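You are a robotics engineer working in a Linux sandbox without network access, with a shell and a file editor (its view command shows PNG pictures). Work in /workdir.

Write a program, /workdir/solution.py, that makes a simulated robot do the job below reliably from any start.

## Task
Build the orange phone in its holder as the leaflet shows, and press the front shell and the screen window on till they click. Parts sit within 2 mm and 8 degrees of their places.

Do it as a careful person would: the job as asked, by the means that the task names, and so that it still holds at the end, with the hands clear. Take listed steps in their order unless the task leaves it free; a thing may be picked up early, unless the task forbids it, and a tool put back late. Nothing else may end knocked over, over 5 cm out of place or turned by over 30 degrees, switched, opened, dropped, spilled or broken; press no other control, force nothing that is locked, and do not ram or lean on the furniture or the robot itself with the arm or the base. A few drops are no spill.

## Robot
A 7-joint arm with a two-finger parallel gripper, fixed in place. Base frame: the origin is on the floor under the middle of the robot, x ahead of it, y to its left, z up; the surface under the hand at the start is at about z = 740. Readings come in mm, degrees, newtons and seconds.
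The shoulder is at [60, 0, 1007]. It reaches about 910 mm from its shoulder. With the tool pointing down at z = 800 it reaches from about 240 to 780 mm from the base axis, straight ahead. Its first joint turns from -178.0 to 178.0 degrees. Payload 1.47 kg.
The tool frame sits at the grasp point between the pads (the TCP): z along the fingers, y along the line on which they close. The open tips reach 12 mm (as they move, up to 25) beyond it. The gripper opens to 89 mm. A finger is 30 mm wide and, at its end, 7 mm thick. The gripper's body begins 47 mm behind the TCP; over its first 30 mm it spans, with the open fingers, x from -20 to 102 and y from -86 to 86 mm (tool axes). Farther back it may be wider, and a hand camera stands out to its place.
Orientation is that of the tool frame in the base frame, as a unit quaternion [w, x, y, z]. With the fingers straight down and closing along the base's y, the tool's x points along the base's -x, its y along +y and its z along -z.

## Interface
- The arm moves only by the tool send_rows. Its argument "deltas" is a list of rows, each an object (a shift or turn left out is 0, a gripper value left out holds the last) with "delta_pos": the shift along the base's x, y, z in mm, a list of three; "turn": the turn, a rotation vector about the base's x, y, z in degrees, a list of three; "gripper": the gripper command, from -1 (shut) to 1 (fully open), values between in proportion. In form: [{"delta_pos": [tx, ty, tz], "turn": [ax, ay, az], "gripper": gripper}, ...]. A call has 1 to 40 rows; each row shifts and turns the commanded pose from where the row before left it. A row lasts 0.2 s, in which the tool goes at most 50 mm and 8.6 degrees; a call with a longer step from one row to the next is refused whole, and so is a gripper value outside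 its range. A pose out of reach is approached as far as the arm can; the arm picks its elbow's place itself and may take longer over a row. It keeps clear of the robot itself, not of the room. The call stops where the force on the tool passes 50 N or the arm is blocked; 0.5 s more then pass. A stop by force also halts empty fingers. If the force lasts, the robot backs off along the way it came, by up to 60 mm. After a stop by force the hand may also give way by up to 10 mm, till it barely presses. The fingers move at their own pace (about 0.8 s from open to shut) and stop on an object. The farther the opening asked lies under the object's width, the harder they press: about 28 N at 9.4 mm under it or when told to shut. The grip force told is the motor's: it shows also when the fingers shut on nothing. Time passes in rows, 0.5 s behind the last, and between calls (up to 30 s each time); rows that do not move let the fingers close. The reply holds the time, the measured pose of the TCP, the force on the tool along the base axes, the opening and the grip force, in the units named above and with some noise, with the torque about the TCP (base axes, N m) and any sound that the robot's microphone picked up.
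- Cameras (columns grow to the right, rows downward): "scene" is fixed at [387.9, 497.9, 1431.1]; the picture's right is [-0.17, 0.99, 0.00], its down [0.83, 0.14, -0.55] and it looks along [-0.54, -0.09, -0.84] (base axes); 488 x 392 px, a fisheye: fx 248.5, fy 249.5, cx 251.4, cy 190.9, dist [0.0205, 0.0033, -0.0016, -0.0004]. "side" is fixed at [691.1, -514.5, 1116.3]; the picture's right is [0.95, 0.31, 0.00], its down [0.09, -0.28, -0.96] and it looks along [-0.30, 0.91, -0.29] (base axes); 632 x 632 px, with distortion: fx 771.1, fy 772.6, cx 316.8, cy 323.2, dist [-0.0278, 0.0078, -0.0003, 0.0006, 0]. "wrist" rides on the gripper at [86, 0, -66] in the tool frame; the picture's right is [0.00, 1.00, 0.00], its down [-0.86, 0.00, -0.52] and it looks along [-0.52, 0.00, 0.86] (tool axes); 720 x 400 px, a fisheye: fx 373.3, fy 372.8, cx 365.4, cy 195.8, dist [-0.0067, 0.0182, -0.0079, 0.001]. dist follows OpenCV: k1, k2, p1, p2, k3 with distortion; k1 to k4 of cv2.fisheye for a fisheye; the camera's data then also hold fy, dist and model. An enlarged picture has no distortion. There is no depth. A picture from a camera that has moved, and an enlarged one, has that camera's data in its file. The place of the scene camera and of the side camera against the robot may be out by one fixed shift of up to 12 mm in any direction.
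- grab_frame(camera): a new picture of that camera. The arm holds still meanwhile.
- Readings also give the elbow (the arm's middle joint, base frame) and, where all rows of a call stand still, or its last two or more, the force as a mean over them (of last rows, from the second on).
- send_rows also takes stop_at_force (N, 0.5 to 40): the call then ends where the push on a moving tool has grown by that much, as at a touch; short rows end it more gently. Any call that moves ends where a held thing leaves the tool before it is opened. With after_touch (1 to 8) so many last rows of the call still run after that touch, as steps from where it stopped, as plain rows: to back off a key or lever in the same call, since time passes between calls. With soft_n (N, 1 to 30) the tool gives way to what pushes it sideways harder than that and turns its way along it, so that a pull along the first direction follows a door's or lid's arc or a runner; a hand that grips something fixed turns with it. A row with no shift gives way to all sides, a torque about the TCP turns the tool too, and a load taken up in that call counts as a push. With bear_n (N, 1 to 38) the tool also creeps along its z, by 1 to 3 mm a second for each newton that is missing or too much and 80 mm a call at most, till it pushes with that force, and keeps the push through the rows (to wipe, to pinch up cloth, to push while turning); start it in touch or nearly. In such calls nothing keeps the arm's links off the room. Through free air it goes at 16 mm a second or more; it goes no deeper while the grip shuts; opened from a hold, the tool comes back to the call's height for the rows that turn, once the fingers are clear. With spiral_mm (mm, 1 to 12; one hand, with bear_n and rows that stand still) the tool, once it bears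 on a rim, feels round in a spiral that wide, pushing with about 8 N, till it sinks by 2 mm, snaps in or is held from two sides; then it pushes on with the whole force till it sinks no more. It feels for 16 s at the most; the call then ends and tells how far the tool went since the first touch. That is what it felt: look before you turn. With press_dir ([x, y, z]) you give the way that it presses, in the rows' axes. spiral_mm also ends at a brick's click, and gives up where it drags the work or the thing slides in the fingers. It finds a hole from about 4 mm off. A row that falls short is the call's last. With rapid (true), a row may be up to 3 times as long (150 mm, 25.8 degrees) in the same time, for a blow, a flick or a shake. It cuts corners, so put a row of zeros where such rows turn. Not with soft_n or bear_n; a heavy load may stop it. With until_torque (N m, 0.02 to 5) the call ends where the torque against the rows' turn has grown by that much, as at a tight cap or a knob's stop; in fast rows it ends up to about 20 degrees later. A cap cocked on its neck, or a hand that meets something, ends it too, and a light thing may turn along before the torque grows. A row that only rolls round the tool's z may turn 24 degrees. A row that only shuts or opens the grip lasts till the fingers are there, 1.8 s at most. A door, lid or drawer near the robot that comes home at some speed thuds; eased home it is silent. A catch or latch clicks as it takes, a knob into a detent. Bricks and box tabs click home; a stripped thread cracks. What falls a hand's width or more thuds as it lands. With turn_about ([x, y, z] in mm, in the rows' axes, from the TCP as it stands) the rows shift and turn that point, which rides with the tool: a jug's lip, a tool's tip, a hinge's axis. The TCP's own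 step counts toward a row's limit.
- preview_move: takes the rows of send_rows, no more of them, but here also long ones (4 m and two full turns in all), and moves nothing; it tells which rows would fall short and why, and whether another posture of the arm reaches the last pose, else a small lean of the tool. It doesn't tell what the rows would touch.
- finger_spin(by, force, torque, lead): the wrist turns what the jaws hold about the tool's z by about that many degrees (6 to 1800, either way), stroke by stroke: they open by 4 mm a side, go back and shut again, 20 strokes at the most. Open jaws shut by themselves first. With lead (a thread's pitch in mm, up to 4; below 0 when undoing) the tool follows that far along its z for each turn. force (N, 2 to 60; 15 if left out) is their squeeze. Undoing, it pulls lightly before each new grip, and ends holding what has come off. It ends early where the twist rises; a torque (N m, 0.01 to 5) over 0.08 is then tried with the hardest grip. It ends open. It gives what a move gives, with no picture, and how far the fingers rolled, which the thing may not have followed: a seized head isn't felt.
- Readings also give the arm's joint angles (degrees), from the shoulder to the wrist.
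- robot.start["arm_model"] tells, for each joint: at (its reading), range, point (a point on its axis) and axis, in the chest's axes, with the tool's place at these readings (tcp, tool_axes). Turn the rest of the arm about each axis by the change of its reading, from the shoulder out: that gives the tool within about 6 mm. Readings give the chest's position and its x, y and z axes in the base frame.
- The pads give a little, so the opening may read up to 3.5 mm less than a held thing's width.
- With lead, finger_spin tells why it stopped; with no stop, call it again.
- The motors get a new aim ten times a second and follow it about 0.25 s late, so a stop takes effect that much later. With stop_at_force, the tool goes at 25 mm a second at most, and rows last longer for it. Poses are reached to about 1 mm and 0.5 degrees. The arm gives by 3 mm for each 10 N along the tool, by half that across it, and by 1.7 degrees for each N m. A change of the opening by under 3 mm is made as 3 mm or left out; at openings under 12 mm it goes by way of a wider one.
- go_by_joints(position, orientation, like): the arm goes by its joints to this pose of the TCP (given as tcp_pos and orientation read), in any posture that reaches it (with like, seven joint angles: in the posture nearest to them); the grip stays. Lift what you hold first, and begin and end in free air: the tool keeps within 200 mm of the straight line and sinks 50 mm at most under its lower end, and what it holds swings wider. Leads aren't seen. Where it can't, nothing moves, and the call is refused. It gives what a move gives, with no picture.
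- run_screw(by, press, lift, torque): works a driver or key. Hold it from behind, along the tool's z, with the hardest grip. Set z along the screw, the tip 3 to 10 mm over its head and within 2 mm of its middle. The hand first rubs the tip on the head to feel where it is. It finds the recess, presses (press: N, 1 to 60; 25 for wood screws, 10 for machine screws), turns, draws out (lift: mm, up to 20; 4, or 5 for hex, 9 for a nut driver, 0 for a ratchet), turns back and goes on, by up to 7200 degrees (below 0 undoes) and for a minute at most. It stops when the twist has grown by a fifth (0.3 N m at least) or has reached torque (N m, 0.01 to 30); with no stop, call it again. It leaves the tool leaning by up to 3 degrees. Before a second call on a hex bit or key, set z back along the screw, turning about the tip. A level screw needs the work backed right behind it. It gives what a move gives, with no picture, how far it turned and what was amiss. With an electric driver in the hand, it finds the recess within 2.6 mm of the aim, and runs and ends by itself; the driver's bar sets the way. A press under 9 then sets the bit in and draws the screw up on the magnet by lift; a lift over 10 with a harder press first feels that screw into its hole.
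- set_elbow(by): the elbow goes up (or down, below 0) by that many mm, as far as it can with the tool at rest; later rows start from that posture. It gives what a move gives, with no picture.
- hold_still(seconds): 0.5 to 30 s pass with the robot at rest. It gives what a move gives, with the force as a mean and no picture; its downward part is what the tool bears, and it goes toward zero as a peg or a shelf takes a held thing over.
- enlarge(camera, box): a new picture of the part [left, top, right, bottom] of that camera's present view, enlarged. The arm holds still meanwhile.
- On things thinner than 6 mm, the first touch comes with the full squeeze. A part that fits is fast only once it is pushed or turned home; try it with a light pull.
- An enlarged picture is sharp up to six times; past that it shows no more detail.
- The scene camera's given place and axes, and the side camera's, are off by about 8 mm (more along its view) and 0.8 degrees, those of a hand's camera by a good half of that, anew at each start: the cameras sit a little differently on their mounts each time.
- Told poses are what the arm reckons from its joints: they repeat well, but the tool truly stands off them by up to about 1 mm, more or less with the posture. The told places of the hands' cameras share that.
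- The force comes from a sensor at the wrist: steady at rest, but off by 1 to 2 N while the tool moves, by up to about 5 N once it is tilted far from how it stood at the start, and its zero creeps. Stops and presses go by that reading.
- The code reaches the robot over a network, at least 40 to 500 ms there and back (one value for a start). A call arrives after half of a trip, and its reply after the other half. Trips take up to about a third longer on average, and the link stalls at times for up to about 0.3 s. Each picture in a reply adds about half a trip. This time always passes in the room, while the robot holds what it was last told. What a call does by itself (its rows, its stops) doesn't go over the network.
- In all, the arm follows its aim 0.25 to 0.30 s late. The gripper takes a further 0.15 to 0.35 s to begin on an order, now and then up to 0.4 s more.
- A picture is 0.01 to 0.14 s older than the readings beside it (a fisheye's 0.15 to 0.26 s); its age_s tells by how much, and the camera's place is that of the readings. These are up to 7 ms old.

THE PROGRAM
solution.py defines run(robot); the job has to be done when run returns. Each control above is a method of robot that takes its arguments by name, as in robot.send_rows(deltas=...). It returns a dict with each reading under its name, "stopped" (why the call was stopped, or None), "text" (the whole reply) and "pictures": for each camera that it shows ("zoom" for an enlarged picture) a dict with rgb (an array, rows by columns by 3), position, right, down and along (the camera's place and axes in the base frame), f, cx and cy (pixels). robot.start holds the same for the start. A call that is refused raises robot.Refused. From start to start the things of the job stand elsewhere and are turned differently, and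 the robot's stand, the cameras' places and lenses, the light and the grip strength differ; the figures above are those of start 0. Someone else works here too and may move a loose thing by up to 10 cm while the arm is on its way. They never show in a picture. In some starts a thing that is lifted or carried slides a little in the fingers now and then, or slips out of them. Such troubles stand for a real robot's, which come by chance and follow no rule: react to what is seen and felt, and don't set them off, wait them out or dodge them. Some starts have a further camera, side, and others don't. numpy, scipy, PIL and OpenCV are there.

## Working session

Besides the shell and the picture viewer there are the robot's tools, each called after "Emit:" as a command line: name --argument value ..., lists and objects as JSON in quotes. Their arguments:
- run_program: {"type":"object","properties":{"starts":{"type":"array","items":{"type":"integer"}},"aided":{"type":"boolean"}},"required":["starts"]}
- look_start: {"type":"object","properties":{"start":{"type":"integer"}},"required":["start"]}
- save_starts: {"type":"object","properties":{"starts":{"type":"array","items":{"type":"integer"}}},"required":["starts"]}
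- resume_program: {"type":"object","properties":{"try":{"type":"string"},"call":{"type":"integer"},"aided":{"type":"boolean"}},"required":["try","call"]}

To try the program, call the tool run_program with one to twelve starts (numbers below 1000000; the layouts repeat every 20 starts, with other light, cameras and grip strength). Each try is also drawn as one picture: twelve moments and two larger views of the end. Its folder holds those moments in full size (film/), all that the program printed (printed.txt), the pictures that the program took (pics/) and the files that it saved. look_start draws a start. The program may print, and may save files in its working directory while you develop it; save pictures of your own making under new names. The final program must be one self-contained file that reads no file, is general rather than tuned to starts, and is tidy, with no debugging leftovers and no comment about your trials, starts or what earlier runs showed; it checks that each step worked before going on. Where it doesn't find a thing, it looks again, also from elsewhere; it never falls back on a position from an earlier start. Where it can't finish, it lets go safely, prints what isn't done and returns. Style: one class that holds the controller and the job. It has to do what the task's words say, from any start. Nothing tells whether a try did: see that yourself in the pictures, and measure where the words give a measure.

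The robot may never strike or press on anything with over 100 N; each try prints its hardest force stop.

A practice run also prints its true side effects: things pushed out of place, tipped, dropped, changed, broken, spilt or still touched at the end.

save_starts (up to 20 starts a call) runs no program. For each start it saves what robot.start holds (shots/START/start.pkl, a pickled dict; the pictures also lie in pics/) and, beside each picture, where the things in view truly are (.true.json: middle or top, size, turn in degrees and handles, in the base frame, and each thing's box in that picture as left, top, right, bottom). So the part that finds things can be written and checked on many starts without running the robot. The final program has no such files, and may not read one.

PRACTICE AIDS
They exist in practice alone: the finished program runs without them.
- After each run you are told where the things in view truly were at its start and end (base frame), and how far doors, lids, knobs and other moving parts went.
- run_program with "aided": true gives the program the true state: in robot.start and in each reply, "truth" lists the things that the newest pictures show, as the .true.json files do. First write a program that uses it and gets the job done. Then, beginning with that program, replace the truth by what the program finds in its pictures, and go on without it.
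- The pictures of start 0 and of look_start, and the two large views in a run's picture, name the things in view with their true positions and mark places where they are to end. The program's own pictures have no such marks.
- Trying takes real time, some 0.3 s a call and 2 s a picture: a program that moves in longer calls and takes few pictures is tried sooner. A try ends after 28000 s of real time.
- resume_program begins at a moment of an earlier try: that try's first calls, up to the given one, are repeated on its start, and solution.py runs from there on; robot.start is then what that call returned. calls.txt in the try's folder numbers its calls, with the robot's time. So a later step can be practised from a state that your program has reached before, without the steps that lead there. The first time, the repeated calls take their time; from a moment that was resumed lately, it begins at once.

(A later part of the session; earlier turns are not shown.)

Emit:
run_program --starts '[1107,1108,1109,1111,1112,1115,1124,1125]' --aided true

```text
start 1107: the program ran to its end; ended at 786 s after 327 calls; force stops 0; side effects: none; picture: runs/032_start1107/film.png
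truly, at the start (base frame, mm): rear housing middle [519.0, 396.0, 752.0], turned -44.0 degrees; phone cell middle [773.0, 204.0, 756.0], turned -47.0 degrees; ringer middle [817.0, 162.0, 756.0], turned -47.0 degrees; vibrator motor middle [679.0, 111.0, 756.0], turned -47.0 degrees; rear camera middle [719.0, 67.0, 756.0], turned -47.0 degrees; torch diode middle [642.0, 77.0, 756.0], turned -47.0 degrees; torch diode middle [682.0, 33.0, 756.0], turned -47.0 degrees; earphone connector middle [757.0, 20.0, 756.0], turned -47.0 degrees; aerial strip middle [736.0, 131.0, 756.0], turned -47.0 degrees; charging connector middle [722.0, -12.0, 756.0], turned -47.0 degrees; mouthpiece capsule middle [605.0, 43.0, 756.0], turned -47.0 degrees; main board middle [835.0, 89.0, 754.0], turned -47.0 degrees; phone screen middle [431.0, 305.0, 755.0], turned -44.0 degrees; earpiece middle [646.0, -1.0, 755.0], turned -47.0 degrees; call key strip middle [446.0, 188.0, 757.0], turned -44.0 degrees; number pad middle [378.0, 250.0, 757.0], turned -44.0 degrees
truly, at the end (base frame, mm): rear housing middle [639.0, 229.0, 756.0], turned -45.0 degrees; phone cell middle [629.0, 219.0, 755.0], turned -45.0 degrees; ringer middle [818.0, 160.0, 756.0], turned -47.0 degrees; vibrator motor middle [680.0, 108.0, 756.0], turned -47.0 degrees; rear camera middle [721.0, 64.0, 756.0], turned -47.0 degrees; torch diode middle [644.0, 74.0, 756.0], turned -47.0 degrees; torch diode middle [685.0, 30.0, 756.0], turned -47.0 degrees; earphone connector middle [759.0, 18.0, 756.0], turned -47.0 degrees; aerial strip middle [737.0, 129.0, 756.0], turned -47.0 degrees; charging connector middle [724.0, -15.0, 756.0], turned -47.0 degrees; mouthpiece capsule middle [607.0, 40.0, 756.0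], turned -47.0 degrees; main board middle [639.0, 229.0, 760.0], turned -45.0 degrees; phone screen middle [431.0, 305.0, 755.0], turned -44.0 degrees; earpiece middle [648.0, -4.0, 755.0], turned -47.0 degrees; call key strip middle [446.0, 188.0, 757.0], turned -44.0 degrees; number pad middle [378.0, 250.0, 757.0], turned -44.0 degrees
toss drag board:2/3R2 toss window:2/3R1 | fitted 5

start 1108: the program ran to its end; ended at 1817 s after 686 calls; force stops 0; side effects: none; picture: runs/032_start1108/film.png
truly, at the start (base frame, mm): rear housing middle [506.0, 114.0, 752.0], turned -89.0 degrees; phone cell middle [556.0, -191.0, 756.0], turned -90.0 degrees; ringer middle [560.0, -251.0, 756.0], turned -90.0 degrees; vibrator motor middle [424.0, -195.0, 756.0], turned -90.0 degrees; rear camera middle [424.0, -255.0, 756.0], turned -90.0 degrees; torch diode middle [374.0, -195.0, 756.0], turned -90.0 degrees; torch diode middle [374.0, -255.0, 756.0], turned -90.0 degrees; earphone connector middle [420.0, -315.0, 756.0], turned -90.0 degrees; aerial strip middle [480.0, -219.0, 756.0], turned -90.0 degrees; charging connector middle [372.0, -315.0, 756.0], turned -90.0 degrees; mouthpiece capsule middle [324.0, -195.0, 756.0], turned -90.0 degrees; main board middle [524.0, -317.0, 754.0], turned -90.0 degrees; phone screen middle [380.0, 112.0, 755.0], turned -89.0 degrees; earpiece middle [324.0, -255.0, 755.0], turned -90.0 degrees; call key strip middle [308.0, 19.0, 757.0], turned -89.0 degrees; number pad middle [303.0, 111.0, 757.0], turned -89.0 degrees
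truly, at the end (base frame, mm): rear housing middle [464.0, -89.0, 756.0], turned -90.0 degrees; phone cell middle [451.0, -89.0, 755.0], turned -90.0 degrees; ringer middle [561.0, -253.0, 756.0], turned -90.0 degrees; vibrator motor middle [425.0, -196.0, 756.0], turned -90.0 degrees; rear camera middle [425.0, -256.0, 756.0], turned -90.0 degrees; torch diode middle [375.0, -196.0, 756.0], turned -90.0 degrees; torch diode middle [375.0, -256.0, 756.0], turned -90.0 degrees; earphone connector middle [420.0, -316.0, 756.0], turned -90.0 degrees; aerial strip middle [481.0, -220.0, 756.0], turned -90.0 degrees; charging connector middle [372.0, -316.0, 756.0], turned -90.0 degrees; mouthpiece capsule middle [325.0, -196.0, 756.0], turned -90.0 degrees; main board middle [464.0, -89.0, 760.0], turned -90.0 degrees; phone screen middle [380.0, 112.0, 755.0], turned -89.0 degrees; earpiece middle [325.0, -256.0, 755.0], turned -90.0 degrees; call key strip middle [308.0, 19.0, 757.0], turned -89.0 degrees; number pad middle [303.0, 111.0, 757.0], turned -89.0 degrees
toss drag drag drag drag drag drag cell:2/39R26 toss board:2/3R1 | fitted 3

start 1109: the program ran to its end; ended at 795 s after 314 calls; force stops 0; side effects: none; picture: runs/032_start1109/film.png
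truly, at the start (base frame, mm): rear housing middle [421.0, 448.0, 752.0], turned -47.0 degrees; phone cell middle [648.0, 251.0, 756.0], turned -44.0 degrees; ringer middle [694.0, 212.0, 756.0], turned -44.0 degrees; vibrator motor middle [560.0, 153.0, 756.0], turned -44.0 degrees; rear camera middle [603.0, 112.0, 756.0], turned -44.0 degrees; torch diode middle [525.0, 117.0, 756.0], turned -44.0 degrees; torch diode middle [568.0, 76.0, 756.0], turned -44.0 degrees; earphone connector middle [643.0, 67.0, 756.0], turned -44.0 degrees; aerial strip middle [616.0, 177.0, 756.0], turned -44.0 degrees; charging connector middle [610.0, 32.0, 756.0], turned -44.0 degrees; mouthpiece capsule middle [490.0, 81.0, 756.0], turned -44.0 degrees; main board middle [717.0, 140.0, 754.0], turned -44.0 degrees; phone screen middle [329.0, 361.0, 755.0], turned -47.0 degrees; earpiece middle [533.0, 40.0, 755.0], turned -44.0 degrees; call key strip middle [339.0, 244.0, 757.0], turned -47.0 degrees; number pad middle [273.0, 308.0, 757.0], turned -47.0 degrees
truly, at the end (base frame, mm): rear housing middle [533.0, 265.0, 756.0], turned -45.0 degrees; phone cell middle [523.0, 255.0, 755.0], turned -45.0 degrees; ringer middle [544.0, 293.0, 755.0], turned -52.0 degrees; vibrator motor middle [564.0, 149.0, 756.0], turned -44.0 degrees; rear camera middle [606.0, 108.0, 756.0], turned -44.0 degrees; torch diode middle [529.0, 113.0, 756.0], turned -44.0 degrees; torch diode middle [572.0, 72.0, 756.0], turned -44.0 degrees; earphone connector middle [647.0, 63.0, 756.0], turned -44.0 degrees; aerial strip middle [619.0, 173.0, 756.0], turned -44.0 degrees; charging connector middle [614.0, 29.0, 756.0], turned -44.0 degrees; mouthpiece capsule middle [495.0, 77.0,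 756.0], turned -44.0 degrees; main board middle [533.0, 265.0, 760.0], turned -45.0 degrees; phone screen middle [329.0, 361.0, 755.0], turned -47.0 degrees; earpiece middle [537.0, 36.0, 755.0], turned -44.0 degrees; call key strip middle [339.0, 244.0, 757.0], turned -47.0 degrees; number pad middle [273.0, 308.0, 757.0], turned -47.0 degrees
toss ringer:2/5R2 toss drag board:2/3R2 | fitted 4

start 1111: the program ran to its end; ended at 759 s after 340 calls; force stops 0; side effects: none; picture: runs/032_start1111/film.png
truly, at the start (base frame, mm): rear housing middle [384.0, 409.0, 752.0], turned -46.0 degrees; phone cell middle [629.0, 217.0, 756.0], turned -42.0 degrees; ringer middle [676.0, 180.0, 756.0], turned -42.0 degrees; vibrator motor middle [543.0, 117.0, 756.0], turned -42.0 degrees; rear camera middle [588.0, 77.0, 756.0], turned -42.0 degrees; torch diode middle [510.0, 80.0, 756.0], turned -42.0 degrees; torch diode middle [554.0, 40.0, 756.0], turned -42.0 degrees; earphone connector middle [629.0, 33.0, 756.0], turned -42.0 degrees; aerial strip middle [599.0, 142.0, 756.0], turned -42.0 degrees; charging connector middle [597.0, -2.0, 756.0], turned -42.0 degrees; mouthpiece capsule middle [476.0, 43.0, 756.0], turned -42.0 degrees; main board middle [701.0, 109.0, 754.0], turned -42.0 degrees; phone screen middle [294.0, 321.0, 755.0], turned -46.0 degrees; earpiece middle [520.0, 3.0, 755.0], turned -42.0 degrees; call key strip middle [305.0, 203.0, 757.0], turned -46.0 degrees; number pad middle [239.0, 267.0, 757.0], turned -46.0 degrees
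truly, at the end (base frame, mm): rear housing middle [498.0, 229.0, 756.0], turned -45.0 degrees; phone cell middle [488.0, 220.0, 755.0], turned -45.0 degrees; ringer middle [676.0, 180.0, 756.0], turned -42.0 degrees; vibrator motor middle [543.0, 117.0, 756.0], turned -42.0 degrees; rear camera middle [588.0, 77.0, 756.0], turned -42.0 degrees; torch diode middle [510.0, 80.0, 756.0], turned -42.0 degrees; torch diode middle [554.0, 40.0, 756.0], turned -42.0 degrees; earphone connector middle [629.0, 33.0, 756.0], turned -42.0 degrees; aerial strip middle [599.0, 142.0, 756.0], turned -42.0 degrees; charging connector middle [597.0, -2.0, 756.0], turned -42.0 degrees; mouthpiece capsule middle [476.0, 43.0, 756.0], turned -42.0 degrees; main board middle [497.0, 229.0, 760.0], turned -45.0 degrees; phone screen middle [294.0, 321.0, 755.0], turned -46.0 degrees; earpiece middle [520.0, 3.0, 755.0], turned -42.0 degrees; call key strip middle [305.0, 203.0, 757.0], turned -46.0 degrees; number pad middle [239.0, 267.0, 757.0], turned -46.0 degrees
toss board:2/3R1 toss window:2/7R1 | fitted 5

start 1112: the program ran to its end; ended at 808 s after 333 calls; force stops 0; side effects: none; picture: runs/032_start1112/film.png
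truly, at the start (base frame, mm): rear housing middle [426.0, 519.0, 752.0], turned -46.0 degrees; phone cell middle [676.0, 304.0, 756.0], turned -47.0 degrees; ringer middle [720.0, 263.0, 756.0], turned -47.0 degrees; vibrator motor middle [583.0, 211.0, 756.0], turned -47.0 degrees; rear camera middle [624.0, 167.0, 756.0], turned -47.0 degrees; torch diode middle [547.0, 176.0, 756.0], turned -47.0 degrees; torch diode middle [588.0, 133.0, 756.0], turned -47.0 degrees; earphone connector middle [662.0, 121.0, 756.0], turned -47.0 degrees; aerial strip middle [640.0, 232.0, 756.0], turned -47.0 degrees; charging connector middle [628.0, 88.0, 756.0], turned -47.0 degrees; mouthpiece capsule middle [510.0, 142.0, 756.0], turned -47.0 degrees; main board middle [739.0, 191.0, 754.0], turned -47.0 degrees; phone screen middle [336.0, 431.0, 755.0], turned -46.0 degrees; earpiece middle [551.0, 98.0, 755.0], turned -47.0 degrees; call key strip middle [347.0, 314.0, 757.0], turned -46.0 degrees; number pad middle [281.0, 377.0, 757.0], turned -46.0 degrees
truly, at the end (base frame, mm): rear housing middle [533.0, 335.0, 756.0], turned -45.0 degrees; phone cell middle [523.0, 325.0, 755.0], turned -45.0 degrees; ringer middle [721.0, 262.0, 756.0], turned -46.0 degrees; vibrator motor middle [584.0, 208.0, 756.0], turned -46.0 degrees; rear camera middle [625.0, 165.0, 756.0], turned -46.0 degrees; torch diode middle [548.0, 174.0, 756.0], turned -46.0 degrees; torch diode middle [589.0, 131.0, 756.0], turned -46.0 degrees; earphone connector middle [664.0, 119.0, 756.0], turned -46.0 degrees; aerial strip middle [641.0, 230.0, 756.0], turned -46.0 degrees; charging connector middle [629.0, 86.0, 756.0], turned -46.0 degrees; mouthpiece capsule middle [512.0, 139.0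, 756.0], turned -46.0 degrees; main board middle [533.0, 335.0, 760.0], turned -45.0 degrees; phone screen middle [336.0, 431.0, 755.0], turned -46.0 degrees; earpiece middle [553.0, 96.0, 755.0], turned -46.0 degrees; call key strip middle [347.0, 314.0, 757.0], turned -46.0 degrees; number pad middle [281.0, 377.0, 757.0], turned -46.0 degrees
toss drag board:2/3R2 toss window:2/3R1 | fitted 5

start 1115: the program ran to its end; ended at 1072 s after 387 calls; force stops 1, the hardest at 61 N; side effects: none; picture: runs/032_start1115/film.png
truly, at the start (base frame, mm): rear housing middle [453.0, 339.0, 752.0], turned -51.0 degrees; phone cell middle [705.0, 136.0, 756.0], turned -46.0 degrees; ringer middle [750.0, 96.0, 756.0], turned -46.0 degrees; vibrator motor middle [614.0, 41.0, 756.0], turned -46.0 degrees; rear camera middle [656.0, -2.0, 756.0], turned -46.0 degrees; torch diode middle [578.0, 6.0, 756.0], turned -46.0 degrees; torch diode middle [620.0, -37.0, 756.0], turned -46.0 degrees; earphone connector middle [695.0, -48.0, 756.0], turned -46.0 degrees; aerial strip middle [671.0, 63.0, 756.0], turned -46.0 degrees; charging connector middle [661.0, -81.0, 756.0], turned -46.0 degrees; mouthpiece capsule middle [542.0, -29.0, 756.0], turned -46.0 degrees; main board middle [771.0, 24.0, 754.0], turned -46.0 degrees; phone screen middle [355.0, 260.0, 755.0], turned -51.0 degrees; earpiece middle [584.0, -72.0, 755.0], turned -46.0 degrees; call key strip middle [355.0, 142.0, 757.0], turned -51.0 degrees; number pad middle [295.0, 212.0, 757.0], turned -51.0 degrees
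truly, at the end (base frame, mm): rear housing middle [569.0, 159.0, 756.0], turned -45.0 degrees; phone cell middle [558.0, 149.0, 755.0], turned -45.0 degrees; ringer middle [580.0, 187.0, 755.0], turned -33.0 degrees; vibrator motor middle [615.0, 39.0, 756.0], turned -45.0 degrees; rear camera middle [657.0, -3.0, 756.0], turned -45.0 degrees; torch diode middle [579.0, 4.0, 756.0], turned -45.0 degrees; torch diode middle [622.0, -39.0, 756.0], turned -45.0 degrees; earphone connector middle [696.0, -49.0, 756.0], turned -45.0 degrees; aerial strip middle [671.0, 61.0, 756.0], turned -45.0 degrees; charging connector middle [662.0, -83.0, 756.0], turned -45.0 degrees; mouthpiece capsule middle [544.0, -31.0, 756.0], turned -45.0 degrees; main board middle [568.0, 159.0, 760.0], turned -45.0 degrees; phone screen middle [355.0, 260.0, 755.0], turned -51.0 degrees; earpiece middle [586.0, -74.0, 755.0], turned -45.0 degrees; call key strip middle [355.0, 142.0, 757.0], turned -51.0 degrees; number pad middle [295.0, 212.0, 757.0], turned -51.0 degrees
toss ringer:2/11R5 toss drag board:2/3R2 | fitted 4

start 1124: the program ran to its end; ended at 597 s after 235 calls; force stops 0; side effects: none; picture: runs/032_start1124/film.png
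truly, at the start (base frame, mm): rear housing middle [514.0, 128.0, 752.0], turned -92.0 degrees; phone cell middle [538.0, -200.0, 756.0], turned -85.0 degrees; ringer middle [548.0, -259.0, 756.0], turned -85.0 degrees; vibrator motor middle [407.0, -216.0, 756.0], turned -85.0 degrees; rear camera middle [413.0, -275.0, 756.0], turned -85.0 degrees; torch diode middle [357.0, -220.0, 756.0], turned -85.0 degrees; torch diode middle [363.0, -280.0, 756.0], turned -85.0 degrees; earphone connector middle [414.0, -335.0, 756.0], turned -85.0 degrees; aerial strip middle [465.0, -235.0, 756.0], turned -85.0 degrees; charging connector middle [366.0, -340.0, 756.0], turned -85.0 degrees; mouthpiece capsule middle [308.0, -224.0, 756.0], turned -85.0 degrees; main board middle [518.0, -328.0, 754.0], turned -85.0 degrees; phone screen middle [388.0, 132.0, 755.0], turned -92.0 degrees; earpiece middle [313.0, -284.0, 755.0], turned -85.0 degrees; call key strip middle [311.0, 43.0, 757.0], turned -92.0 degrees; number pad middle [311.0, 135.0, 757.0], turned -92.0 degrees
truly, at the end (base frame, mm): rear housing middle [464.0, -90.0, 756.0], turned -90.0 degrees; phone cell middle [450.0, -91.0, 755.0], turned -90.0 degrees; ringer middle [545.0, -261.0, 756.0], turned -84.0 degrees; vibrator motor middle [404.0, -220.0, 756.0], turned -84.0 degrees; rear camera middle [410.0, -279.0, 756.0], turned -84.0 degrees; torch diode middle [354.0, -224.0, 756.0], turned -84.0 degrees; torch diode middle [360.0, -284.0, 756.0], turned -84.0 degrees; earphone connector middle [412.0, -339.0, 756.0], turned -84.0 degrees; aerial strip middle [462.0, -238.0, 756.0], turned -84.0 degrees; charging connector middle [364.0, -344.0, 756.0], turned -84.0 degrees; mouthpiece capsule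 middle [304.0, -230.0, 756.0], turned -84.0 degrees; main board middle [464.0, -91.0, 760.0], turned -90.0 degrees; phone screen middle [388.0, 132.0, 755.0], turned -92.0 degrees; earpiece middle [310.0, -289.0, 755.0], turned -84.0 degrees; call key strip middle [311.0, 43.0, 757.0], turned -92.0 degrees; number pad middle [311.0, 135.0, 757.0], turned -92.0 degrees
toss cell:2/3R1 toss drag board:2/3R2 | fitted 3

start 1125: the program ran to its end; ended at 1738 s after 675 calls; force stops 0; side effects: none; picture: runs/032_start1125/film.png
truly, at the start (base frame, mm): rear housing middle [516.0, 71.0, 752.0], turned -92.0 degrees; phone cell middle [535.0, -254.0, 756.0], turned -91.0 degrees; ringer middle [538.0, -314.0, 756.0], turned -91.0 degrees; vibrator motor middle [403.0, -257.0, 756.0], turned -91.0 degrees; rear camera middle [402.0, -317.0, 756.0], turned -91.0 degrees; torch diode middle [353.0, -256.0, 756.0], turned -91.0 degrees; torch diode middle [352.0, -316.0, 756.0], turned -91.0 degrees; earphone connector middle [398.0, -377.0, 756.0], turned -91.0 degrees; aerial strip middle [459.0, -281.0, 756.0], turned -91.0 degrees; charging connector middle [350.0, -376.0, 756.0], turned -91.0 degrees; mouthpiece capsule middle [303.0, -256.0, 756.0], turned -91.0 degrees; main board middle [502.0, -380.0, 754.0], turned -91.0 degrees; phone screen middle [390.0, 76.0, 755.0], turned -92.0 degrees; earpiece middle [302.0, -316.0, 755.0], turned -91.0 degrees; call key strip middle [312.0, -13.0, 757.0], turned -92.0 degrees; number pad middle [313.0, 80.0, 757.0], turned -92.0 degrees
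truly, at the end (base frame, mm): rear housing middle [464.0, -140.0, 756.0], turned -90.0 degrees; phone cell middle [450.0, -140.0, 755.0], turned -90.0 degrees; ringer middle [538.0, -314.0, 756.0], turned -91.0 degrees; vibrator motor middle [403.0, -257.0, 756.0], turned -91.0 degrees; rear camera middle [402.0, -317.0, 756.0], turned -91.0 degrees; torch diode middle [353.0, -256.0, 756.0], turned -91.0 degrees; torch diode middle [352.0, -316.0, 756.0], turned -91.0 degrees; earphone connector middle [398.0, -377.0, 756.0], turned -91.0 degrees; aerial strip middle [459.0, -281.0, 756.0], turned -91.0 degrees; charging connector middle [350.0, -376.0, 756.0], turned -91.0 degrees; mouthpiece capsule middle [303.0, -256.0, 756.0], turned -91.0 degrees; main board middle [464.0, -140.0, 760.0], turned -90.0 degrees; phone screen middle [390.0, 76.0, 755.0], turned -92.0 degrees; earpiece middle [302.0, -316.0, 755.0], turned -91.0 degrees; call key strip middle [313.0, -13.0, 757.0], turned -92.0 degrees; number pad middle [313.0, 79.0, 757.0], turned -92.0 degrees
toss drag drag board:2/4R3 toss drag window:3/9R3 | fitted 5
```

```bash
cd /workdir && ls && wc -l src/*.py && grep -n -i "force" runs/032_start1115/log.txt | head -30
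```

```text
Ms.pkl
__pycache__
cal1.py
colours.py
ev.py
f.sh
fl.py
geo.py
geo2.py
geo3.py
he17.npy
he5.npy
lg.sh
lib_explore.py
meas.py
mos.py
mos2.py
obl.py
obl2.py
pics
plan.py
rc.py
rl.sh
runs
sheet.py
shots
sm.py
sm2.py
solution.py
src
start0
t_arr.py
t_arr2.py
t_arr3.py
t_ask.py
t_board.py
t_cal.py
t_cell.py
t_diff.py
t_foot.py
t_moved.py
t_nov.py
t_rec.py
t_slide.py
t_slope.py
t_veil.py
t_win.py
tab.py
tab2.py
v
vf.py
vis.py
vs.py
   659 src/a_head.py
   287 src/b_core.py
   643 src/c_job.py
    85 src/e1.py
     8 src/e10.py
    29 src/e2.py
    88 src/e3.py
    21 src/e4.py
    46 src/e5.py
    57 src/e6.py
    55 src/e7.py
    38 src/e8.py
   129 src/e9.py
     3 src/ed.py
    23 src/t_all.py
     9 src/t_bench.py
    29 src/t_body.py
    13 src/t_drag.py
    12 src/t_grip.py
    10 src/t_grip2.py
    18 src/t_hand.py
    23 src/t_hand2.py
    13 src/t_holder.py
    29 src/t_ik.py
    18 src/t_look.py
    22 src/t_near.py
    27 src/t_plan.py
    16 src/t_rel.py
    22 src/t_spot.py
     6 src/t_sv.py
    19 src/t_sweep.py
    10 src/z_collect.py
   127 src/z_dev.py
    19 src/z_near.py
    18 src/z_obl.py
    17 src/z_touch.py
  2648 total
311:      178 go_b t=467.2 p=[544.5, 436.8, 892.8] F=[-2.8, -1.3, 0.0] o=25.2 [-7, 48, 61, 91, 141, -17, -25] the force on the tool passed its limit at 61 N (the readings are from after the stop); the commanded pose is now the measured one 
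```

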